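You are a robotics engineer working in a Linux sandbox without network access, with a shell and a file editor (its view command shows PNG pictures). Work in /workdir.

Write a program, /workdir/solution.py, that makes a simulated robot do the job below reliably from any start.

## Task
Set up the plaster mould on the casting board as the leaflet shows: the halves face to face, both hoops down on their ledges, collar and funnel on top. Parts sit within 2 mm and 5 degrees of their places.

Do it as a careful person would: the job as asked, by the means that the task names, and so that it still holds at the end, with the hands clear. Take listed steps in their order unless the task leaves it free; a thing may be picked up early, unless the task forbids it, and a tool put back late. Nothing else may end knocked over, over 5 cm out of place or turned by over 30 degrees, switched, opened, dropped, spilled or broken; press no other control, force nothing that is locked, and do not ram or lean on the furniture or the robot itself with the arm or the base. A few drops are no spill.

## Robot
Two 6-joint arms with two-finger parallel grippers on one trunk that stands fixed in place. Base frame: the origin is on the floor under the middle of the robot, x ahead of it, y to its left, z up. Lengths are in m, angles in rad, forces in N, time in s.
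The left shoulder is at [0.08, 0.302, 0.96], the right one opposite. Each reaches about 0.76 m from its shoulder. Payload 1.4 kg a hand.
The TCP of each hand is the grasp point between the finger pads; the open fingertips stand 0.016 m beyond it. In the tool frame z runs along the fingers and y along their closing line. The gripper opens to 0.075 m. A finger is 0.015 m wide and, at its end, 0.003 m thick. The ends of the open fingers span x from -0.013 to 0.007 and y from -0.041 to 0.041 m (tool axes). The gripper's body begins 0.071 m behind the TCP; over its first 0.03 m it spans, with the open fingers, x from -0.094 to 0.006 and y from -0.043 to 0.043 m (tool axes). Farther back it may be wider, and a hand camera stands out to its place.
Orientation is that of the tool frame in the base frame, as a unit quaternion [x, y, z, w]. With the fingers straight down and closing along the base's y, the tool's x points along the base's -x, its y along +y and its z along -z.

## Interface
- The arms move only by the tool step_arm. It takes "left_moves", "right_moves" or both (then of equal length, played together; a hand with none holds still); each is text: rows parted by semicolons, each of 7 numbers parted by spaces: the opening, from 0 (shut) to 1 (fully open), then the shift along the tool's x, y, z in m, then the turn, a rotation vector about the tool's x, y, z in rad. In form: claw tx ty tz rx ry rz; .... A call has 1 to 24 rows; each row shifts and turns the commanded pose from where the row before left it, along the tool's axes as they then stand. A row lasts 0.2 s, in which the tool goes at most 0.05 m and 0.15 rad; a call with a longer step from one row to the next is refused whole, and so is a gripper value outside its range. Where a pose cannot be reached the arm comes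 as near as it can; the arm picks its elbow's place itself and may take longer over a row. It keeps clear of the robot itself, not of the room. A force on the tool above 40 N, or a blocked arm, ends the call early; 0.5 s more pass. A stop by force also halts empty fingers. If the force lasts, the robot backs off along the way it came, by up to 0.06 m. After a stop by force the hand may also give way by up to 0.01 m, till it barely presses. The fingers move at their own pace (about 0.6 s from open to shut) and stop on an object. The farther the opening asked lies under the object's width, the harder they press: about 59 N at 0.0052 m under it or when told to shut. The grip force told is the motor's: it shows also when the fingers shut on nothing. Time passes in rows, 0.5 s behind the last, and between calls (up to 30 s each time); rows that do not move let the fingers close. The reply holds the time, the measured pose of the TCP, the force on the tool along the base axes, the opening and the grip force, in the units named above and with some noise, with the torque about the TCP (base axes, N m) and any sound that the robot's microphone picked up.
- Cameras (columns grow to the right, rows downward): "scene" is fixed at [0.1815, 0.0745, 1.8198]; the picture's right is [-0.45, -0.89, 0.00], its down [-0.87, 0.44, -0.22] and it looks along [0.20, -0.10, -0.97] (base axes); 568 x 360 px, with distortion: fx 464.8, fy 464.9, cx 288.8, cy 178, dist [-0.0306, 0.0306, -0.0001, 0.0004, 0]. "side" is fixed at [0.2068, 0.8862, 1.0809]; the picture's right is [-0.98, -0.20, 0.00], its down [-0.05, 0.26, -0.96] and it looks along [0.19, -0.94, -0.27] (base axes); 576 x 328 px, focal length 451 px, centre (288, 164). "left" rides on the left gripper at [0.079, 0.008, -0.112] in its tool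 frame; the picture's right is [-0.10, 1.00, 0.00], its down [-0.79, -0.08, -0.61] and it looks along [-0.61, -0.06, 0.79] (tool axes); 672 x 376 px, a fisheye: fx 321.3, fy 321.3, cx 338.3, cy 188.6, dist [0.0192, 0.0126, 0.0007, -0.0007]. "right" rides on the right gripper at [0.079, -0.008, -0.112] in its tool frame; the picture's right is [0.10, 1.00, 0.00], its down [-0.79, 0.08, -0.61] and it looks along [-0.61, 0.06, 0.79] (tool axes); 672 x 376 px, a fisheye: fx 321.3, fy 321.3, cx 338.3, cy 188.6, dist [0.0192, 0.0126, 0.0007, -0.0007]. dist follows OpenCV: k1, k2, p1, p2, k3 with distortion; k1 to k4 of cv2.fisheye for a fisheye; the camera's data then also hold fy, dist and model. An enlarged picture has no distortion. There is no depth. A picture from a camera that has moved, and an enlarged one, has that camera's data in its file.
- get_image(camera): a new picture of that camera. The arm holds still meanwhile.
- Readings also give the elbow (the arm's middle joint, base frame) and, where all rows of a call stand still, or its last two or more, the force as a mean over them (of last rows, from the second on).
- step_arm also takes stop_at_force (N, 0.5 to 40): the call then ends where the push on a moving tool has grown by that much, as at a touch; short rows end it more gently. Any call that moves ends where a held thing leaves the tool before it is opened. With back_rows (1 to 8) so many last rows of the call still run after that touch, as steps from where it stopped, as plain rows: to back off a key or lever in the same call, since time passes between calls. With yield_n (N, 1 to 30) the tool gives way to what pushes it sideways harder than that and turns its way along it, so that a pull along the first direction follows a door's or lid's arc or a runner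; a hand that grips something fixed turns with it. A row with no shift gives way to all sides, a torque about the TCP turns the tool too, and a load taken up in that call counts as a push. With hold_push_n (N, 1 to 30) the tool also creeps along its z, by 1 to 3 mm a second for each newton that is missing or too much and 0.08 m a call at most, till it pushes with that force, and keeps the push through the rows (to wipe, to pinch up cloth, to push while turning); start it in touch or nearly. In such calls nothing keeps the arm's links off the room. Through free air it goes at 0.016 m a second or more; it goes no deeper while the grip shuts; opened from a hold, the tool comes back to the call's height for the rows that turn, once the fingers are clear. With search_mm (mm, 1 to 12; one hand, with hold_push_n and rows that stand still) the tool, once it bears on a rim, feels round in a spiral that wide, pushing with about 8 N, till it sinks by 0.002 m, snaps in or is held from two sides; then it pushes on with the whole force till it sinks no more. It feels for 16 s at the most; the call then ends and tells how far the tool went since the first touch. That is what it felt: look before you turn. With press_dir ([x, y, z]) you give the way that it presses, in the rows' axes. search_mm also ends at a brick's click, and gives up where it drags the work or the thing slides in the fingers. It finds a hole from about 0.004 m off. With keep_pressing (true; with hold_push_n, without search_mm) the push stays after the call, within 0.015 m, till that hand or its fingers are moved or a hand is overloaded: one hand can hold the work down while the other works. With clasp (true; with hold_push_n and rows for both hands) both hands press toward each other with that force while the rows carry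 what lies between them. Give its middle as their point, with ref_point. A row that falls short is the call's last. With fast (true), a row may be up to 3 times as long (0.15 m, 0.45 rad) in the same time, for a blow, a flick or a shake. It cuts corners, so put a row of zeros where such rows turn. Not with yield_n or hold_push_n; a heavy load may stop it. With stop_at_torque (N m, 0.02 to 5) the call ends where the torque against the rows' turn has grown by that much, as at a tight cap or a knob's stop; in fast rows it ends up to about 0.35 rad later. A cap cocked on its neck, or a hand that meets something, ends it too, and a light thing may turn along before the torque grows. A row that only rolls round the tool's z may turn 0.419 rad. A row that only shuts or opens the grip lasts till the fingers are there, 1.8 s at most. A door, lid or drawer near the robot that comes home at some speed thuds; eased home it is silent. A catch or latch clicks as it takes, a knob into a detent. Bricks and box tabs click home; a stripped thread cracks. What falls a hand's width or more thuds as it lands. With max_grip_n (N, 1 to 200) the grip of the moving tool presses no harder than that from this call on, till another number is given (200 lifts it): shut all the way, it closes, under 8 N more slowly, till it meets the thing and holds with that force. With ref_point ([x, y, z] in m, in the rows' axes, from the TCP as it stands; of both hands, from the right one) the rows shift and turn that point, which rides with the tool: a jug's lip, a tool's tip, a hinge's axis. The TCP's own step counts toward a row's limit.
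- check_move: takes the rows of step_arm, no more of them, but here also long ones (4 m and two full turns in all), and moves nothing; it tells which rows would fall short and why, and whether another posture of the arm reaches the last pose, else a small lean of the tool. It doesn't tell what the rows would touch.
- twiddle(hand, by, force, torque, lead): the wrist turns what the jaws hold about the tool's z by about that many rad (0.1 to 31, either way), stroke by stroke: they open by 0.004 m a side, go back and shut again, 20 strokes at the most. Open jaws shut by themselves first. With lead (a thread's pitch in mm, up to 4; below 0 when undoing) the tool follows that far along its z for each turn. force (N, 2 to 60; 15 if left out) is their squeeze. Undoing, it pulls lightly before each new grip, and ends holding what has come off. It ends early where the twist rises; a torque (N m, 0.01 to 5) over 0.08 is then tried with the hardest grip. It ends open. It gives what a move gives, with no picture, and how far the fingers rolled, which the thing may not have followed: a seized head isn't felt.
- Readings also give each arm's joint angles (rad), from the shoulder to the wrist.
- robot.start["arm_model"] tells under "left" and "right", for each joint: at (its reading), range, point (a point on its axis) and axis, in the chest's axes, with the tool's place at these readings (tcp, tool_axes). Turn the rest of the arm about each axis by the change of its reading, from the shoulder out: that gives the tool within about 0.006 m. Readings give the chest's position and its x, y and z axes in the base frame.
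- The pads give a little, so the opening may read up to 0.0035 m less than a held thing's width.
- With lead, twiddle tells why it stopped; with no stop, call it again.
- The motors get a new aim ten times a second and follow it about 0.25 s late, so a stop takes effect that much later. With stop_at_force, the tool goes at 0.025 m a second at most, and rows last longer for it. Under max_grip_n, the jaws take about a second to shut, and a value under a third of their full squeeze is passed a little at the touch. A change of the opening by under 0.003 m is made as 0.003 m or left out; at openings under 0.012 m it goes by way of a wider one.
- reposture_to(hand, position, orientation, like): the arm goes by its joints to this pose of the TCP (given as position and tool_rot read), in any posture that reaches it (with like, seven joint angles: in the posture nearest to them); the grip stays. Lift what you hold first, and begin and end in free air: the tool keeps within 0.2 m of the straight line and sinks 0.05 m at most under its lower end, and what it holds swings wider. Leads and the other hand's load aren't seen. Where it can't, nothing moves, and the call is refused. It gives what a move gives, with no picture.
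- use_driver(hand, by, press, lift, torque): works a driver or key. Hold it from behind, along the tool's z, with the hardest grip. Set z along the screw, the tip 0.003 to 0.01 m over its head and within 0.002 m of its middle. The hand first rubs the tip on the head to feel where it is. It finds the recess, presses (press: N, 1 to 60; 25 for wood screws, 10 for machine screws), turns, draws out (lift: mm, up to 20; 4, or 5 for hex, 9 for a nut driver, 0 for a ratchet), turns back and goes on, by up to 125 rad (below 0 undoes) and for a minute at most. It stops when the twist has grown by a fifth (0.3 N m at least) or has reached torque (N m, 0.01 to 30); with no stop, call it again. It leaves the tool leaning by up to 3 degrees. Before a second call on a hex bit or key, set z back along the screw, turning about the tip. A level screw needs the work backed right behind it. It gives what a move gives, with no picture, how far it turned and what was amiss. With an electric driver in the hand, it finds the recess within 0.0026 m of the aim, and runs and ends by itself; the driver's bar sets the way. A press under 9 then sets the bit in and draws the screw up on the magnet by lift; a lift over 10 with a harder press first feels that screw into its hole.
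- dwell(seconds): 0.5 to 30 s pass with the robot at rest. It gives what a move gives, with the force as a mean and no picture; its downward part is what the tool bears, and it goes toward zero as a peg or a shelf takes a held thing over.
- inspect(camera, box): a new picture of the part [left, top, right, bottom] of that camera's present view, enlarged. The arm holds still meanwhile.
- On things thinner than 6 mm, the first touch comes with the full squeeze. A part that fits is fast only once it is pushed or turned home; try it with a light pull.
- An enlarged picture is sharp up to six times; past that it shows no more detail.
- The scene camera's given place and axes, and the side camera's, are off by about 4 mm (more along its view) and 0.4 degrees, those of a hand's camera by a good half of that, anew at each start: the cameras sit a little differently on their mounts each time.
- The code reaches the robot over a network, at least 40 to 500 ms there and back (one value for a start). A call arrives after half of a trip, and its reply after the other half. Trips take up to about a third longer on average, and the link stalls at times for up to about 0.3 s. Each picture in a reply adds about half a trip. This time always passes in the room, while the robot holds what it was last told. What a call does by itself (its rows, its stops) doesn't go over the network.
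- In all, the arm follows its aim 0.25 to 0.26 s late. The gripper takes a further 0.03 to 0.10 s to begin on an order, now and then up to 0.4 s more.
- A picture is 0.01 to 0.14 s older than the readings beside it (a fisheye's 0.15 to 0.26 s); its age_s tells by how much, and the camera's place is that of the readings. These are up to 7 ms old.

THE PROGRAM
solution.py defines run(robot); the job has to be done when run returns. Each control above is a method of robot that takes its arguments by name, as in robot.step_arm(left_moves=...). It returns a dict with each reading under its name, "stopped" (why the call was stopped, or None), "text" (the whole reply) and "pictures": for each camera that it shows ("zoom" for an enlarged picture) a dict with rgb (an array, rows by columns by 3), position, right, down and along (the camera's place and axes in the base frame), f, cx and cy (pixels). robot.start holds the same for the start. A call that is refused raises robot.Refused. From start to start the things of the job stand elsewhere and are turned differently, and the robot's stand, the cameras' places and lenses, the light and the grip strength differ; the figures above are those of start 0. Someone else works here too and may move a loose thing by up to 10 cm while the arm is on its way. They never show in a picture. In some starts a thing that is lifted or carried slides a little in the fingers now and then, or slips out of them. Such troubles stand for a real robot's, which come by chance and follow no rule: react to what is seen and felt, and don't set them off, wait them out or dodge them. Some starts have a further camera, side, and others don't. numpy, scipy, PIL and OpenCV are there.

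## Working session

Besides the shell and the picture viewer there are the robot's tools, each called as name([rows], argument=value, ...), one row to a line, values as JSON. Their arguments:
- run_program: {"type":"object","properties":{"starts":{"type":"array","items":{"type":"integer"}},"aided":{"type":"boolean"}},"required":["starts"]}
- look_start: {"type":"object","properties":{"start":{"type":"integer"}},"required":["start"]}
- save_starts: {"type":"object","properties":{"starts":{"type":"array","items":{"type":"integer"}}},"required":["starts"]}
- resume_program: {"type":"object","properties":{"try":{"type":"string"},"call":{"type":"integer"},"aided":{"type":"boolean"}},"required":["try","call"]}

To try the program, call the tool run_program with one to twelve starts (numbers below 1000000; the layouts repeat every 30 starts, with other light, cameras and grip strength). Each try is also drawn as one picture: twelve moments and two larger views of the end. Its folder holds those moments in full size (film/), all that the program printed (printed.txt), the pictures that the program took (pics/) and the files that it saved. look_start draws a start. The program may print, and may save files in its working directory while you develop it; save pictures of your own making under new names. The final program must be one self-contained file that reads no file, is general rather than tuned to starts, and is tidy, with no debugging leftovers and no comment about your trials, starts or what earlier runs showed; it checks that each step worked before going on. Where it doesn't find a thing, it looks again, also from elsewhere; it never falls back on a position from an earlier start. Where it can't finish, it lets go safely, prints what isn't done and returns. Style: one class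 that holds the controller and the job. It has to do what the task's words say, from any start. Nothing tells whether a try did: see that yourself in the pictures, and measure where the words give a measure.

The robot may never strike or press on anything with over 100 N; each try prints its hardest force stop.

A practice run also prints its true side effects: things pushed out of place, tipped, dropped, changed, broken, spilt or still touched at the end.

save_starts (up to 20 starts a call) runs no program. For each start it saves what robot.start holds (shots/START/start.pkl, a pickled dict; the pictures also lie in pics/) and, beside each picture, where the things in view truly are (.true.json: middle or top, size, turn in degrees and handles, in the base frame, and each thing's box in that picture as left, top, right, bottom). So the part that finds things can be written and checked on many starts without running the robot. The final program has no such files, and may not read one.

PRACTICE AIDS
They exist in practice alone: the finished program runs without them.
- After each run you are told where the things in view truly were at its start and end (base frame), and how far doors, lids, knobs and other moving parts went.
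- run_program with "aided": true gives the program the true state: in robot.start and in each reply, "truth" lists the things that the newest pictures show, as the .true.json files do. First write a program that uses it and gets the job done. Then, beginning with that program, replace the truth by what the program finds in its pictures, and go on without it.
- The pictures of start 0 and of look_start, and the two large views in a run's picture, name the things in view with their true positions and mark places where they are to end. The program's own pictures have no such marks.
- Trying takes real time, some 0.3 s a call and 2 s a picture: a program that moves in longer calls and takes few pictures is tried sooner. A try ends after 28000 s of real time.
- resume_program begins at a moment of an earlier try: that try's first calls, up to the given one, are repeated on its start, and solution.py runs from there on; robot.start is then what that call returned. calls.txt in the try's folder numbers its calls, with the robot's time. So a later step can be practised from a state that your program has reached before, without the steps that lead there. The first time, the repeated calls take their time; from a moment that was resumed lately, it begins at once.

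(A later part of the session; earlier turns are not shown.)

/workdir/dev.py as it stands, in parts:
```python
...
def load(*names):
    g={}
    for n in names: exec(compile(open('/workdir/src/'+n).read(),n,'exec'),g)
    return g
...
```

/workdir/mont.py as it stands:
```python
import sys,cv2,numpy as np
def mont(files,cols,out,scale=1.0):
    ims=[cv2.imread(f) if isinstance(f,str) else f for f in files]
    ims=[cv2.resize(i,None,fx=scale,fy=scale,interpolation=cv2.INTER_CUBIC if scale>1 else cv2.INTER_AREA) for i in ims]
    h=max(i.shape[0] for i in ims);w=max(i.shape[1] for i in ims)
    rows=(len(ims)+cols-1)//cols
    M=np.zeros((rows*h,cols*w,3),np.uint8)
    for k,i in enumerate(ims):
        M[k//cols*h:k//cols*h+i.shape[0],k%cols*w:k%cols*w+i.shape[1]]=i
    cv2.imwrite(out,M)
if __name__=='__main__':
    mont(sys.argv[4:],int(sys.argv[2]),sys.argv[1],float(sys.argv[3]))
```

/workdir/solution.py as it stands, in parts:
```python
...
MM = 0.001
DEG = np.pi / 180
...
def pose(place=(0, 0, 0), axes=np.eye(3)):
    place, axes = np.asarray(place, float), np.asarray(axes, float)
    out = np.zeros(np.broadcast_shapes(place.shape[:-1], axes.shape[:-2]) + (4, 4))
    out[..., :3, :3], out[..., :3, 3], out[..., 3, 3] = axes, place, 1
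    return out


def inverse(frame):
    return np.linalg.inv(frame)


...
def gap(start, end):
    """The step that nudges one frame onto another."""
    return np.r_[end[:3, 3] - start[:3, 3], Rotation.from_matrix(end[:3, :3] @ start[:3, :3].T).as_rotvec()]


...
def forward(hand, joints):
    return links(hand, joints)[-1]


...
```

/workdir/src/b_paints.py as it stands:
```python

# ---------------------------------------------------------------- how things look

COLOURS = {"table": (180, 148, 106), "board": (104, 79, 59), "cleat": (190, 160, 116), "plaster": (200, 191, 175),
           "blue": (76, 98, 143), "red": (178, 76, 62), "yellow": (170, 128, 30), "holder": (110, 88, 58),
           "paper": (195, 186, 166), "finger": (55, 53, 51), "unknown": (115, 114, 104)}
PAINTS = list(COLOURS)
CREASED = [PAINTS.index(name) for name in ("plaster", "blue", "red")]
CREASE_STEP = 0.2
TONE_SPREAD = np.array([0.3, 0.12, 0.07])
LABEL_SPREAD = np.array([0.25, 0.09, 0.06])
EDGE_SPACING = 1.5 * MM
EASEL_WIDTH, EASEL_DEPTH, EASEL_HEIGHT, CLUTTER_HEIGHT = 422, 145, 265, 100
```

```bash
cd /workdir && cat runs/011_start14/printed.txt | cut -c1-220 | head -220; ls runs; ls
```

```text
[   9.4] survey 10 easel (array([ 0.66, -0.02]), -85) clutter [[0.88, 0.72], [0.74, 0.73], [0.6, 0.71], [0.6, 0.65], [0.95, -0.01], [0.55, 1.04], [0.28, -0.21], [0.92, 0.28], [0.61, 0.77], [0.96, 0.36], [0.89, 0.41], [0.
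[   9.4]     board 0.454 0.022 29; holder LOST; foot 0.376 0.203 143; half 0.577 -0.252 135; half 0.476 -0.144 36; blue 0.294 0.034 73; red 0.517 0.196 59; collar 0.398 -0.206 91; funnel LOST
[   9.4] PLAN foot left cost 0.7 lean 12 grip [ 1.66 -0.   21.83] spot None 0.2s
[  20.9]   look#11 n2 tool [ 4.81 -6.52  7.67 -2.83 -2.67  0.84] doubt 1.4 creep 0.0 board:184/0.93 foot:228/0.99 blue:65/0.96 red:110/0.96 collar:18/0.86
[  24.2]   look#12 n2 tool [-1.46  0.09 -1.25 -0.04  0.17 -0.03] doubt 1.3 creep 0.1 board:43/0.59 foot:228/0.99 blue:35/0.92 red:67/0.91
[  25.5]   settle 2.3 -> 0.3 in 1 [ 0.17 -0.11 -0.2  -0.05 -0.1   0.05]
[  28.1]   settle 1.3 -> 0.6 in 1 [-0.23  0.35  0.51 -0.04 -0.06  0.11]
[  28.1]   look#13 n3 tool [ 0.34  0.69  0.2   0.01 -0.03  0.06] doubt 1.3 creep 0.4 board:24/0.41 foot:227/0.99 blue:15/0.83 red:48/0.92
[  32.9]   look#14 n2 tool [-0.37  0.38 -0.31  0.01  0.1  -0.01] doubt 1.3 creep 0.4 board:78/0.77 foot:170/0.98 blue:42/0.93 red:70/0.96
[  32.9]  picked width 57.6 force 31.4 in-hand off [ 0.2  -0.05  0.08  0.01 -0.1  -0.02]
[  37.7]   look#15 n2 tool [ 0.28  1.71 -0.26  0.2   0.34 -0.01] doubt 0.5 creep 1.0 board:260/0.97 foot:170/0.98 red:93/0.93
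[  39.0]   settle 3.7 -> 1.0 in 1 [-0.36  0.18  1.37  0.13 -0.13 -0.19]
[  39.0]   look#16 n2 tool [-0.15 -0.13 -0.33  0.01  0.04 -0.02] doubt 0.5 creep 1.1 board:256/0.98 foot:169/0.98 red:88/0.96
[  45.0]   settle 2.0 -> 0.6 in 4 [ 0.13  0.37 -0.81  0.   -0.02  0.03]
[  45.0]   look#17 n2 tool [ 0.54  0.59  0.34  0.03 -0.    0.03] doubt 0.5 creep 1.1 board:272/0.97 foot:170/0.98 red:79/0.90
[  46.6]    descend [-0.86  0.51 -0.89 -0.11  0.02 -0.03] F [-0.1, 0.1, 0.3]
[  47.8]    descend [ 0.51 -0.03  0.95 -0.04 -0.06 -0.01] F [-4.3, 2.5, -0.8]
[  47.8]   look#18 n2 tool [-0.09  0.01  0.05 -0.01 -0.    0.02] doubt 0.5 creep 0.9 board:278/0.97 foot:169/0.98 red:72/0.93
[  47.8]    down [ 0.29  0.05  1.46 -0.06 -0.06  0.03] F [-4.3, 2.5, -0.8]
[  52.1]   look#19 n2 tool [ 0.08  0.2  -0.58  0.06  0.08  0.04] doubt 0.5 creep 0.9 board:377/0.95 foot:203/0.98 red:73/0.96
[  52.1]    seated [ 0.35 -0.37  0.82  0.14 -0.21  0.1 ]
[  52.1] PLAN half right cost 12.5 lean 24 grip [ 0.25 -0.   73.31] spot (array([0.33, 0.17]), -150) 4.5s
[  69.5]   look#20 n2 tool [ 4.73 -6.02  6.63  1.5  -1.82 -2.28] doubt 5.3 creep 0.0 half:118/0.82
[  72.7]   look#21 n2 tool [ 2.31 -0.49  1.54  0.87  0.83 -0.2 ] doubt 3.9 creep 0.5 half:179/0.98
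[  75.2]   settle 3.3 -> 1.9 in 2 [-1.51 -0.44 -0.84 -0.15  0.39 -0.04]
[  77.8]   settle 3.0 -> 0.7 in 1 [ 0.48 -0.22  0.63 -0.11  0.03  0.02]
[  77.8]   look#22 n2 tool [ 0.26 -0.07  0.04  0.01  0.05  0.  ] doubt 3.8 creep 0.2 half:164/0.98
[  82.7]   look#23 n2 tool [ 0.35 -0.13 -0.28  0.04 -0.02  0.  ] doubt 3.4 creep 0.4 half:130/0.98
[  82.7]  picked width 45.7 force 32.6 in-hand off [-0.81  0.24 -1.67  0.04 -0.14 -0.23]
[  91.1]   look#24 n2 tool [-2.7  -6.09 -4.1  -0.84  0.37 -0.44] doubt 2.0 creep 0.8 board:79/0.90 half:153/0.97 blue:19/0.86 red:56/0.93
[  95.7]   settle 3.4 -> 3.1 in 3 [ 0.69  2.02 -3.46  0.39 -0.17  0.09]
[  99.3]   look#25 n2 tool [ 3.02 -0.62 -4.49 -0.45 -0.78  0.25] doubt 1.3 creep 0.8 board:63/0.92 half:141/0.98 red:121/0.94
[  99.3] PLAN half right cost 1.3 lean 18 grip [-15.47   0.    73.61] spot None 0.6s
[ 104.3]   look#26 n2 tool [ 0.72  1.05 -1.08  0.06  0.35 -0.25] doubt 0.9 creep 1.1 board:127/0.94 foot:73/0.96 half:193/0.98 red:98/0.95
[ 107.5]   look#27 n2 tool [ 0.35 -0.06 -0.24 -0.05  0.02 -0.  ] doubt 0.8 creep 1.1 board:69/0.93 foot:47/0.94 half:203/0.99 red:48/0.92 collar:29/0.91
[ 108.8]   settle 2.4 -> 1.8 in 1 [ 0.4  -0.91  2.03 -0.24 -0.35 -0.31]
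[ 112.3]   settle 1.3 -> 0.7 in 2 [-0.25 -0.45 -0.62 -0.06  0.07 -0.08]
[ 112.3]   look#28 n2 tool [ 0.27  0.05  0.15 -0.03 -0.05 -0.07] doubt 0.7 creep 0.8 board:64/0.94 foot:33/0.92 half:211/0.99 red:37/0.90 collar:44/0.94
[ 117.2]   look#29 n2 tool [-0.28 -0.23 -0.37 -0.06  0.06 -0.  ] doubt 0.8 creep 1.2 board:99/0.90 foot:41/0.93 half:137/0.98 red:96/0.95 collar:30/0.91
[ 117.2]  picked width 45.7 force 32.6 in-hand off [ 2.61 -0.05  1.43  0.06 -0.27 -0.04]
[ 121.1]   look#30 n2 tool [-0.23 -0.21  0.01 -0.07  0.02  0.07] doubt 0.6 creep 1.3 board:193/0.97 foot:76/0.96 half:105/0.97 red:172/0.95
[ 123.3]   settle 2.7 -> 1.7 in 2 [ 1.17 -0.6   1.04  0.1  -0.3  -0.15]
[ 123.3]   look#31 n2 tool [ 0.33 -0.29  0.06 -0.03 -0.05 -0.04] doubt 0.5 creep 1.3 board:191/0.96 foot:77/0.96 half:106/0.96 red:172/0.93
[ 129.5]   settle 3.0 -> 1.0 in 4 [ 0.09 -0.16 -1.78 -0.08  0.09 -0.04]
[ 129.5]   look#32 n2 tool [-0.5   0.23 -0.22 -0.03  0.06  0.03] doubt 0.5 creep 0.9 board:217/0.98 foot:66/0.96 half:99/0.97 red:157/0.94
[ 134.7]   settle 0.9 -> 1.4 in 4 [ 0.77 -0.21 -1.89 -0.16  0.11 -0.13]
[ 134.7]   look#33 n2 tool [ 0.25  0.1   0.63  0.05 -0.09 -0.01] doubt 0.5 creep 0.7 board:215/0.98 foot:66/0.96 half:98/0.97 red:159/0.91
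[ 137.9]   settle 0.9 -> 0.6 in 2 [ 0.2   0.05  0.99  0.05 -0.06  0.03]
[ 137.9]   look#34 n2 tool [-0.12  0.51  0.42  0.05 -0.06  0.09] doubt 0.5 creep 1.3 board:217/0.98 foot:66/0.96 half:98/0.96 red:155/0.97
[ 139.3]    descend [-0.01  0.42  0.63  0.07  0.07  0.1 ] F [0.5, 0.8, -2.7]
[ 140.7]    descend [ 0.34  0.65  2.92  0.19 -0.16  0.08] F [3.9, 3.9, -0.4]
[ 140.7]   look#35 n2 tool [-0.23 -0.26 -0.67 -0.09  0.08  0.  ] doubt 0.5 creep 0.8 board:245/0.98 foot:63/0.95 half:97/0.97 red:150/0.88
[ 140.7]    down [ 0.05  0.4   2.78  0.1  -0.07  0.09] F [3.9, 3.9, -0.4]
[ 144.3]   look#36 n2 tool [ 0.58 -0.38  0.21 -0.01 -0.08 -0.08] doubt 0.6 creep 0.8 board:181/0.96 foot:29/0.91 half:166/0.98 red:161/0.95
[ 144.3]    seated [-0.   -0.45  0.96  0.16 -0.38  0.35]
[ 144.3] PLAN half right cost 1.2 lean 24 grip [ 0.25 -0.   73.31] spot None 0.2s
[ 147.7]   look#37 n2 tool [-0.15 -0.72 -1.98 -0.31  0.01 -0.01] doubt 0.9 creep 1.2 board:82/0.94 half:202/0.99 red:109/0.96
[ 149.6]   look#38 n2 tool [-0.29  0.8  -0.11  0.07 -0.09  0.06] doubt 0.9 creep 1.0 board:73/0.96 half:209/0.99 red:91/0.91
[ 152.1]   settle 6.0 -> 2.9 in 2 [-1.55 -1.1  -3.64 -0.27  0.16  0.12]
[ 156.8]   settle 1.8 -> 2.2 in 3 [-1.22 -1.49 -0.47 -0.33  0.21 -0.02]
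[ 156.8]   look#39 n2 tool [ 0.51 -0.19 -0.54 -0.06 -0.05 -0.03] doubt 0.8 creep 0.9 board:62/0.92 half:219/0.98 red:52/0.95
[ 162.0]   look#40 n2 tool [-0.31 -0.28 -0.49 -0.09  0.06  0.03] doubt 0.9 creep 1.0 board:81/0.96 half:157/0.98 red:70/0.96
[ 162.0]  picked width 45.7 force 31.4 in-hand off [ 4.1  -0.19  0.07  0.02  0.74 -0.2 ]
[ 166.5]   look#41 n2 tool [-0.56 -0.27 -0.15 -0.06  0.06  0.04] doubt 0.6 creep 1.0 board:121/0.98 foot:43/0.91 half:119/0.98 red:138/0.96
[ 167.9]   settle 11.6 -> 0.8 in 1 [ 0.15 -0.21  0.66  0.33 -0.44  0.1 ]
[ 167.9]   look#42 n2 tool [ 0.53 -0.43  0.1  -0.01 -0.05 -0.12] doubt 0.5 creep 1.0 board:111/0.96 foot:57/0.95 half:122/0.97 red:169/0.98
[ 174.1]   settle 4.5 -> 1.2 in 4 [ 0.37  0.75  1.7  -0.01  0.06  0.04]
[ 174.1]   look#43 n2 tool [-0.38  0.49  0.66  0.09  0.    0.05] doubt 0.4 creep 0.8 board:298/0.96 foot:38/0.93 half:100/0.95 half:19/0.86 red:140/0.97
[ 179.2]   settle 0.6 -> 1.3 in 4 [-0.4  -0.78 -1.63 -0.14  0.12 -0.06]
[ 179.2]   look#44 n2 tool [-0.16 -0.49 -0.67 -0.1   0.07 -0.  ] doubt 0.4 creep 1.0 board:294/0.96 foot:41/0.93 half:108/0.92 half:15/0.83 red:143/0.98
[ 180.8]    descend [-1.73 -0.81 -0.58  0.02  0.04 -0.15] F [-1.8, -2.3, -1.1]
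[ 182.0]    descend [-0.43 -0.19  1.63  0.   -0.1   0.1 ] F [-3.1, -1.8, -1.0]
[ 182.0]   look#45 n2 tool [ 0.01 -0.1  -0.08 -0.01  0.   -0.  ] doubt 0.4 creep 0.7 board:307/0.97 foot:36/0.92 half:110/0.97 half:28/0.90 red:145/0.98
[ 182.0]    down [-0.39 -0.21  2.06 -0.   -0.12  0.09] F [-3.1, -1.8, -1.0]
[ 185.7]   look#46 n2 tool [ 0.14  0.44  0.47  0.1  -0.09  0.02] doubt 0.6 creep 0.8 board:100/0.96 half:129/0.98 half:54/0.95 red:165/0.97
[ 185.7]    seated [ 0.18  0.02  1.09 -0.06  0.3   0.11]
[ 185.7] PLAN blue right cost 1.0 lean 18 grip [-2.47  0.   20.61] spot None 0.2s
[ 189.9]   look#47 n2 tool [ 0.2  -2.3  -2.06 -0.36  0.08 -0.18] doubt 0.7 creep 1.7 board:110/0.96 foot:21/0.88 half:45/0.94 blue:385/0.99 red:27/0.90
[ 191.9]   look#48 n2 tool [ 0.04 -0.35 -0.24 -0.06 -0.04  0.02] doubt 0.6 creep 2.0 board:210/0.95 half:21/0.88 blue:381/0.99
[ 191.9]   settle 1.4 -> 1.4 in 0 [-0.99  0.5  -0.56 -0.06  0.3   0.04]
[ 195.7]   settle 1.9 -> 0.6 in 2 [-0.01 -0.51 -0.22 -0.07 -0.09 -0.04]
[ 195.7]   look#49 n2 tool [ 0.02 -0.49 -0.34 -0.08  0.01 -0.03] doubt 0.6 creep 1.4 board:109/0.91 blue:378/0.99
[ 200.5]   look#50 n2 tool [-0.38  0.32  0.05  0.03  0.02  0.08] doubt 0.6 creep 1.5 board:213/0.96 half:27/0.90 blue:327/0.99 red:73/0.96
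[ 200.5]  picked width 58.1 force 31.5 in-hand off [ 0.15  0.03  0.39 -0.02 -0.12 -0.04]
[ 205.2]   look#51 n2 tool [ 0.27  0.47  0.62  0.12 -0.13 -0.05] doubt 0.5 creep 1.5 board:154/0.97 half:83/0.97 half:101/0.96 blue:320/0.98 red:103/0.89
[ 206.6]   settle 4.5 -> 1.3 in 1 [ 0.05 -0.79 -1.   -0.18  0.28 -0.43]
[ 206.6]   look#52 n2 tool [-0.18  0.16 -0.04  0.01  0.03 -0.01] doubt 0.4 creep 1.1 board:173/0.98 half:89/0.97 half:107/0.97 blue:324/0.98 red:98/0.93
[ 213.5]   settle 2.7 -> 1.0 in 4 [ 0.82  0.34 -0.52  0.09 -0.11 -0.02]
[ 213.5]   look#53 n2 tool [-0.09 -0.12  0.43 -0.01  0.01 -0.03] doubt 0.4 creep 1.0 board:179/0.97 foot:37/0.93 half:130/0.90 half:54/0.70 blue:192/0.90 red:92/0.97
[ 214.8]   settle 0.3 -> 0.3 in 0 [ 0.08 -0.14 -0.27  0.01  0.04 -0.08]
[ 214.8]   look#54 n2 tool [ 0.02 -0.07 -0.04 -0.01  0.01  0.01] doubt 0.3 creep 1.2 board:178/0.97 foot:36/0.92 half:129/0.83 half:55/0.71 blue:185/0.90 red:92/0.97
[ 216.4]    descend [-0.47 -0.31 -1.08 -0.04  0.02 -0.01] F [-1.6, -2.1, 0.4]
[ 217.8]    descend [-0.64 -0.56 -0.87  0.02 -0.04 -0.01] F [1.4, 2.2, 0.8]
[ 219.2]    descend [-0.37 -0.4   1.47  0.07 -0.11  0.  ] F [0.0, -0.3, 1.0]
[ 220.8]    descend [-0.29 -0.44  0.7  -0.01 -0.02  0.01] F [0.1, 0.3, 1.1]
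[ 222.2]    descend [-0.2  -0.47  1.73  0.1  -0.15  0.02] F [-0.2, 0.9, 1.5]
[ 223.8]    descend [-0.38 -0.68  2.07  0.06 -0.1   0.  ] F [-0.2, 0.6, 1.0]
[ 223.8]   look#55 n2 tool [-0.06  0.06  0.16  0.01  0.    0.01] doubt 0.3 creep 1.0 board:236/0.96 foot:37/0.93 half:67/0.91 blue:101/0.97 red:68/0.89
[ 223.8]    down [-0.47 -0.51  2.87  0.1  -0.15  0.04] F [-0.2, 0.6, 1.0]
[ 228.2]   look#56 n2 tool [ 0.08  0.17  0.26  0.06 -0.03 -0.02] doubt 0.4 creep 0.7 board:218/0.98 half:109/0.95 half:111/0.95 blue:143/0.90 red:125/0.97
[ 228.2]    seated [-1.2   0.18  2.58  0.18 -0.3   0.05]
Traceback (most recent call last):
  File "solution.py", line 1504, in run
    job.run()
    ~~~~~~~^^
  File "solution.py", line 1407, in run
    self.advance(STEPS[len(self.stack()) - 1])
    ~~~~~~~~~~~~^^^^^^^^^^^^^^^^^^^^^^^^^^^^^^
  File "solution.py", line 1399, in advance
    self.place(arm, int(costs.argmin()))
    ~~~~~~~~~~^^^^^^^^^^^^^^^^^^^^^^^^^^
  File "solution.py", line 1386, in place
    raise RuntimeError(f"the {thing.kind} didn't go home")
RuntimeError: the blue didn't go home

left offsets [ 0.25 -0.94  0.13 -1.86 -1.96  0.39] base [ 5.38 -5.14 -0.42 -0.16 -0.46  1.17] mount [ 2.55  0.71 -0.25 -0.12  0.07  0.02] fr [ 4.79 10.44  5.57 10.41  5.58  5.29] bias [-0.66 -3.73  5.46 -5.78 -2.32 -0.17
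right offsets [-1.83  0.34  0.03  0.74 -1.63  2.42] base [10.55 -8.99 -2.52 -0.12 -0.88  1.11] mount [ 0.99 -3.08 -0.85  0.01  0.08  0.1 ] fr [ 3.81 15.16  7.52  5.03  5.48  4.31] bias [ 0.06 -3.81 -0.7   0.19 -1.7   1.7
002_start1
004_start0
005_start0
006_start0
007_start0
008_start0
009_start17
009_start23
009_start29
009_start9
010_start14
011_start14
armdata.pkl
build.py
cal_arm.py
cal_arm2.py
cal_arm3.py
cal_ba.py
cal_fing.py
cal_fing2.py
cal_geo.py
dev.py
explib.py
kin.py
layouts.pkl
mont.py
pics
runs
shots
solution.py
src
start0
t_fix.py
t_plan.py
```

View /workdir/start0/pics/000_scene.png

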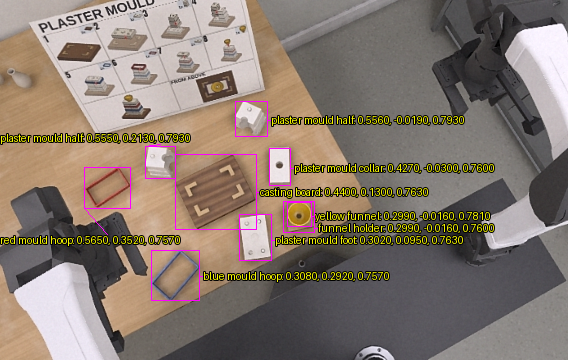

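```bash
cd /workdir && ls runs/011_start14 | head -20; ls runs/011_start14/pics | head; python3 - <<'E'
import pickle
L=pickle.load(open('layouts.pkl','rb'))
for t in L[14]: print({k:v for k,v in t.items() if k!='box'})
E
cat dev.py t_fix.py; tail -5 runs/011_start14/calls.txt
```

```text
calls.txt
film
film.png
lags.pkl
o011.jpg
o012.jpg
o013.jpg
o014.jpg
o015.jpg
o016.jpg
o017.jpg
o018.jpg
o019.jpg
o020.jpg
o021.jpg
o022.jpg
o023.jpg
o024.jpg
o025.jpg
o026.jpg
000_left.json
000_left.png
000_right.json
000_right.png
000_scene.json
000_scene.png
000_side.json
000_side.png
004_zoom.json
004_zoom.png
{'name': 'casting board', 'centre': [0.453, 0.025, 0.763], 'size': [0.15, 0.12, 0.026], 'yaw': 29.0, 'tilt': 0, 'foot_top_z': [0.75, 0.776]}
{'name': 'plaster mould foot', 'centre': [0.375, 0.206, 0.763], 'size': [0.096, 0.058, 0.026], 'yaw': -37.0, 'tilt': 0, 'foot_top_z': [0.75, 0.776]}
{'name': 'plaster mould half', 'centre': [0.476, -0.14, 0.793], 'size': [0.048, 0.058, 0.086], 'yaw': 36.0, 'tilt': 0, 'foot_top_z': [0.75, 0.836]}
{'name': 'plaster mould half', 'centre': [0.576, -0.248, 0.793], 'size': [0.048, 0.058, 0.086], 'yaw': 135.0, 'tilt': 0, 'foot_top_z': [0.75, 0.836]}
{'name': 'blue mould hoop', 'centre': [0.294, 0.037, 0.757], 'size': [0.097, 0.059, 0.014], 'yaw': -107.0, 'tilt': 0, 'foot_top_z': [0.75, 0.764]}
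{'name': 'red mould hoop', 'centre': [0.516, 0.199, 0.757], 'size': [0.091, 0.053, 0.014], 'yaw': -121.0, 'tilt': 0, 'foot_top_z': [0.75, 0.764]}
{'name': 'plaster mould collar', 'centre': [0.398, -0.202, 0.76], 'size': [0.084, 0.046, 0.02], 'yaw': 91.0, 'tilt': 0, 'foot_top_z': [0.75, 0.77]}
{'name': 'yellow funnel', 'centre': [0.301, -0.205, 0.781], 'size': [0.052, 0.052, 0.048], 'yaw': -92.0, 'tilt': 0, 'foot_top_z': [0.757, 0.805]}
{'name': 'funnel holder', 'centre': [0.301, -0.205, 0.76], 'size': [0.06, 0.06, 0.021], 'yaw': -92.0, 'tilt': 0, 'foot_top_z': [0.75, 0.771]}
import numpy as np,cv2,pickle,glob,sys,time
np.set_printoptions(suppress=True,linewidth=200,precision=2)
def load(*names):
    g={}
    for n in names: exec(compile(open('/workdir/src/'+n).read(),n,'exec'),g)
    return g
def overlay(view,edges,project,scale=1):
    im=np.ascontiguousarray(view.rgb[:,:,::-1].astype(np.uint8))
    if scale!=1: im=cv2.resize(im,None,fx=scale,fy=scale,interpolation=cv2.INTER_CUBIC)
    for u,m,s,o in zip(edges.pixels,edges.miss,edges.strength,edges.outline):
        ok=abs(m)<1.3 and s>0
        c=((0,200,0) if o else (255,120,0)) if ok else ((0,0,255) if o else (255,0,255))
        cv2.circle(im,tuple(np.round(((u+.5)*scale-.5)*8).astype(int)),9,c,-1,cv2.LINE_AA,3)
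    return im
class Plot:
    def __init__(s,x0,x1,y0,y1,k=4,step=10):
        s.x0,s.y1,s.k=x0,y1,k;s.im=np.full((int((y1-y0)*k),int((x1-x0)*k),3),255,np.uint8)
        for x in range(int(x0)//step*step,int(x1)+1,step): cv2.line(s.im,s.p(x,y0),s.p(x,y1),(215,215,215));(x//step)%2==0 and cv2.putText(s.im,str(x),s.p(x,y0+1),0,.35,(0,0,0))
        for y in range(int(y0)//step*step,int(y1)+1,step): cv2.line(s.im,s.p(x0,y),s.p(x1,y),(215,215,215));cv2.putText(s.im,str(y),s.p(x0,y),0,.35,(0,0,0))
    def p(s,x,y): return (int(np.clip((x-s.x0)*s.k,-9e3,9e3)),int(np.clip((s.y1-y)*s.k,-9e3,9e3)))
    def dots(s,X,Y,c):
        for x,y in zip(X,Y): cv2.circle(s.im,s.p(x,y),0,c,-1)
from dev import *
from mont import mont
globals().update(load('a_base.py','b_paints.py','c_vision.py','c2_search.py','d_shapes.py'))
def undist(p):
    K=np.array([[p['f'],0,p['cx']-.5],[0,p['fy'],p['cy']-.5],[0,0,1]])
    q=dict(p);q.update(rgb=cv2.undistort(p['rgb'],K,np.array(p['dist'])));return q
L=pickle.load(open('layouts.pkl','rb'))
ims=[]
for s in range(30):
    v=make_view(undist(pickle.load(open(f'shots/{s}/start.pkl','rb'))['pictures']['scene']))
    t=time.time();lab=paint_labels(v);tab=find_table(v,lab);e=find_easel(v,lab)
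    tr=[(x['centre'][:2],x['yaw']) for x in L[s] if 'leaflet' in x['name']]
    if tr or e is None: print(s,round(time.time()-t,2),e and (carry(e.pose,np.array([[0,.0965,0]]))[0,:2].round(3),round(heading(e.pose)/DEG)),tr)
    im=np.array(list(COLOURS.values()),np.uint8)[lab][:,:,::-1].copy()
    for b,c in ((tab,(0,255,0)),(e,(255,0,255))):
        if b: cv2.drawContours(im,cv2.findContours(silhouette(v,[b]).astype(np.uint8),0,1)[0],-1,c,2)
    ims.append(cv2.resize(im,None,fx=.5,fy=.5,interpolation=cv2.INTER_AREA))
cv2.imwrite('/tmp/a.png',np.vstack([np.hstack(ims[i:i+5]) for i in range(0,30,5)]))
170 223.8 s step_arm
171 223.8 s inspect
172 225.4 s step_arm
173 228.2 s step_arm
174 228.3 s inspect
```

```bash
cd /workdir && cat runs/011_start14/pics/004_zoom.json; echo; ls runs/011_start14/pics | grep json | tr '\n' ' '; cat > /tmp/creep.py <<'E'
import sys,glob,json,pickle
sys.path.insert(0,'/workdir')
from solution import *
np.set_printoptions(suppress=True,linewidth=200,precision=2)
d='/workdir/runs/011_start14/'
js=sorted(glob.glob(d+'pics/*_zoom.json'))
print(len(js))
for i,f in enumerate(js,1):
    try: s=pickle.load(open(d+f's{i:03d}.pkl','rb'))
    except Exception as e: continue
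    j=json.load(open(f))
    arm=[a for a in s['arms'] if a.hand==s['arm']][0]
    R=Rotation.from_matrix(np.array([j['right'],j['down'],j['along']]).T).as_matrix()
    P=pose(j['position'],R)
    M=inverse(forward(arm.hand,arm.read))@P
    print(i,arm.hand,M[:3,3]/MM,gap(arm.mount,M)[3:]/DEG, 'base-frame',gap(forward(arm.hand,arm.read)@arm.mount,P)[:3]/MM, arm.read)
E
python3 /tmp/creep.py
```

```text
{"position": [0.5768, -0.0964, 1.7389], "right": [0.6028, 0.7979, 0.0], "down": [0.7788, -0.5883, -0.2176], "along": [-0.1736, 0.1311, -0.976], "f": 338.1, "cx": 288.9, "cy": 176.6, "age_s": 0.038}
000_left.json 000_right.json 000_scene.json 000_side.json 004_zoom.json 005_zoom.json 006_zoom.json 007_zoom.json 008_zoom.json 009_zoom.json 010_zoom.json 012_zoom.json 013_zoom.json 014_zoom.json 017_zoom.json 020_zoom.json 025_zoom.json 029_zoom.json 031_zoom.json 034_zoom.json 041_zoom.json 044_zoom.json 048_zoom.json 054_zoom.json 057_zoom.json 063_zoom.json 067_zoom.json 071_zoom.json 080_zoom.json 082_zoom.json 086_zoom.json 092_zoom.json 095_zoom.json 098_zoom.json 101_zoom.json 108_zoom.json 115_zoom.json 120_zoom.json 123_zoom.json 126_zoom.json 129_zoom.json 131_zoom.json 139_zoom.json 142_zoom.json 145_zoom.json 147_zoom.json 153_zoom.json 160_zoom.json 163_zoom.json 167_zoom.json 169_zoom.json 171_zoom.json 176_zoom.json 179_zoom.json 181_zoom.json 184_zoom.json 190_zoom.json 192_zoom.json 200_zoom.json 203_zoom.json 56
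11 left [  79.98    8.57 -112.23] [0. 0. 0.] base-frame [-0.  0.  0.] [ 0.31  0.35  2.03  0.56  1.5  -0.33]
12 left [  80.01    8.43 -112.18] [-0.01 -0.06 -0.12] base-frame [-0.1  -0.09 -0.06] [ 0.31  0.46  2.05  0.48  1.53 -0.34]
13 left [  80.34    8.42 -112.27] [-0.04  0.04 -0.12] base-frame [-0.38  0.11 -0.02] [ 0.31  0.52  2.06  0.41  1.53 -0.35]
14 left [  80.3     8.87 -112.19] [-0.03  0.03 -0.18] base-frame [-0.05  0.43 -0.08] [ 0.31  0.44  2.03  0.52  1.53 -0.35]
15 left [  78.94    8.57 -112.08] [-0.11  0.14 -0.15] base-frame [0.93 0.48 0.08] [0.6  0.96 1.02 1.11 1.79 1.07]
16 left [  78.96    8.75 -111.78] [-0.04  0.19 -0.12] base-frame [ 0.88  0.68 -0.21] [0.61 0.96 1.02 1.09 1.78 1.08]
17 left [  79.      8.98 -111.98] [-0.08  0.09 -0.05] base-frame [ 0.7   0.84 -0.01] [0.6  0.98 1.07 1.03 1.79 1.07]
18 left [  79.2     9.   -112.09] [ 0.01  0.05 -0.15] base-frame [0.5  0.75 0.05] [0.6  0.99 1.08 1.   1.79 1.07]
19 left [  79.22    8.85 -111.79] [-0.05  0.05 -0.13] base-frame [ 0.61  0.65 -0.25] [0.6  0.95 1.01 1.1  1.79 1.07]
20 right [  79.15   -7.36 -110.52] [0. 0. 0.] base-frame [-0.  0.  0.] [0.13 0.94 0.82 1.08 1.89 0.89]
21 right [  79.5    -7.07 -110.82] [ 0.03 -0.08  0.11] base-frame [-0.12  0.52  0.12] [0.15 0.97 0.93 0.99 1.92 0.85]
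22 right [  79.13   -7.16 -110.49] [ 0.06 -0.05 -0.02] base-frame [ 0.16  0.12 -0.02] [0.16 0.95 1.06 0.86 1.93 0.85]
23 right [  79.04   -7.11 -110.75] [ 0.05 -0.08  0.01] base-frame [0.18 0.19 0.25] [0.16 0.94 0.99 0.96 1.93 0.85]
24 right [  79.29   -8.05 -110.93] [0.06 0.11 0.03] base-frame [ 0.11 -0.73  0.34] [1.11 1.02 0.86 0.91 1.82 0.5 ]
25 right [  79.32   -8.1  -110.88] [-0.01  0.05  0.03] base-frame [ 0.12 -0.79  0.24] [1.11 1.05 0.67 0.99 1.82 0.49]
26 right [  79.17   -8.43 -110.59] [-0.07  0.07  0.01] base-frame [ 0.62 -0.86  0.11] [ 0.37  0.53  1.53  0.72  1.51 -0.29]
27 right [  79.07   -8.41 -110.72] [-0.08  0.14 -0.01] base-frame [ 0.65 -0.8   0.26] [ 0.37  0.58  1.61  0.63  1.52 -0.3 ]
28 right [  78.95   -8.12 -110.73] [0.01 0.11 0.09] base-frame [ 0.56 -0.51  0.29] [ 0.37  0.61  1.65  0.56  1.51 -0.3 ]
29 right [  79.01   -8.48 -110.8 ] [-0.07  0.13  0.02] base-frame [ 0.72 -0.84  0.35] [ 0.37  0.56  1.59  0.68  1.51 -0.3 ]
30 right [  78.83   -8.47 -111.14] [-0.06  0.16 -0.01] base-frame [ 0.66 -0.88  0.72] [0.71 1.   0.62 1.2  1.64 0.14]
31 right [  79.08   -8.57 -110.99] [0.02 0.01 0.01] base-frame [ 0.55 -1.06  0.5 ] [0.71 1.01 0.59 1.21 1.64 0.14]
32 right [  79.09   -8.28 -110.69] [0.   0.1  0.11] base-frame [ 0.48 -0.78  0.21] [0.71 0.97 0.78 1.06 1.65 0.14]
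33 right [  79.02   -7.83 -110.05] [-0.02  0.08  0.06] base-frame [ 0.49 -0.26 -0.39] [0.71 0.97 0.79 1.05 1.65 0.14]
34 right [  78.97   -8.63 -110.91] [-0.03  0.09  0.  ] base-frame [ 0.69 -1.05  0.47] [0.71 0.97 0.79 1.06 1.65 0.14]
35 right [  78.94   -8.18 -110.55] [-0.03  0.16  0.02] base-frame [ 0.59 -0.6   0.12] [0.71 0.97 0.82 1.02 1.65 0.14]
36 right [  79.28   -8.17 -110.6 ] [0.03 0.03 0.02] base-frame [ 0.29 -0.76  0.05] [0.7  1.   0.58 1.21 1.64 0.14]
37 right [  78.94   -8.4  -111.13] [0.02 0.15 0.06] base-frame [ 0.49 -0.91  0.66] [1.11 1.02 0.7  1.03 1.8  0.49]
38 right [  79.36   -8.37 -110.61] [-0.06 -0.03  0.08] base-frame [ 0.34 -0.98 -0.01] [1.1  1.   0.82 0.92 1.8  0.49]
39 right [  79.43   -8.26 -110.63] [ 0.02 -0.    0.07] base-frame [ 0.23 -0.92 -0.01] [1.1  1.02 0.9  0.82 1.81 0.49]
40 right [  79.33   -8.33 -110.8 ] [0.02 0.04 0.05] base-frame [ 0.27 -0.97  0.2 ] [1.1  1.01 0.83 0.92 1.81 0.49]
41 right [  79.08   -8.3  -110.68] [-0.01  0.09 -0.03] base-frame [ 0.47 -0.81  0.2 ] [0.73 0.59 1.36 0.75 1.68 0.17]
42 right [  79.45   -8.31 -110.72] [-0.1   0.02  0.02] base-frame [ 0.18 -0.99  0.08] [0.73 0.64 1.29 0.79 1.67 0.16]
43 right [  78.95   -8.06 -110.92] [-0.04  0.16  0.07] base-frame [ 0.36 -0.59  0.47] [0.73 0.66 1.37 0.67 1.67 0.16]
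44 right [  79.14   -8.39 -110.74] [0.02 0.14 0.  ] base-frame [ 0.45 -0.92  0.22] [0.73 0.67 1.35 0.68 1.67 0.15]
45 right [  79.15   -8.01 -110.63] [0.02 0.14 0.04] base-frame [ 0.29 -0.58  0.12] [0.73 0.68 1.36 0.65 1.67 0.15]
46 right [  79.51   -7.96 -110.98] [-0.01  0.16 -0.08] base-frame [-0.15 -0.78  0.25] [0.72 0.64 1.24 0.79 1.67 0.15]
47 right [  79.81   -8.97 -110.74] [-0.13  0.06  0.07] base-frame [ 1.38 -1.07  0.06] [ 0.98  0.53  1.76  0.53  1.5  -0.33]
48 right [  79.89   -9.15 -110.94] [-0.12  0.06 -0.07] base-frame [ 1.52 -1.26  0.22] [ 0.98  0.59  1.81  0.41  1.49 -0.33]
49 right [  79.9    -8.51 -110.98] [-0.04  0.03  0.03] base-frame [ 0.89 -1.11  0.22] [ 0.98  0.64  1.82  0.35  1.49 -0.33]
50 right [  79.51   -8.64 -111.22] [-0.1   0.2   0.04] base-frame [ 1.07 -0.88  0.58] [ 0.97  0.56  1.8   0.44  1.48 -0.33]
51 right [  79.64   -8.82 -110.69] [-0.04 -0.07  0.02] base-frame [ 0.31 -1.51  0.02] [0.71 0.9  0.78 1.12 1.64 0.15]
52 right [  79.22   -8.43 -110.76] [-0.05  0.06  0.06] base-frame [ 0.44 -0.98  0.23] [0.71 0.89 0.81 1.11 1.65 0.13]
53 right [  79.04   -8.15 -111.03] [-0.03  0.08  0.05] base-frame [ 0.36 -0.69  0.54] [0.71 0.89 0.97 0.96 1.65 0.14]
54 right [  79.05   -8.38 -111.06] [-0.06  0.1  -0.02] base-frame [ 0.45 -0.9   0.57] [0.71 0.89 0.97 0.95 1.65 0.14]
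55 right [  79.16   -8.34 -110.82] [-0.06  0.07  0.  ] base-frame [ 0.42 -0.89  0.31] [0.71 0.91 1.08 0.82 1.65 0.14]
56 right [  79.26   -7.94 -110.89] [0.01 0.07 0.08] base-frame [ 0.1  -0.61  0.33] [0.71 0.89 0.82 1.1  1.64 0.14]
```

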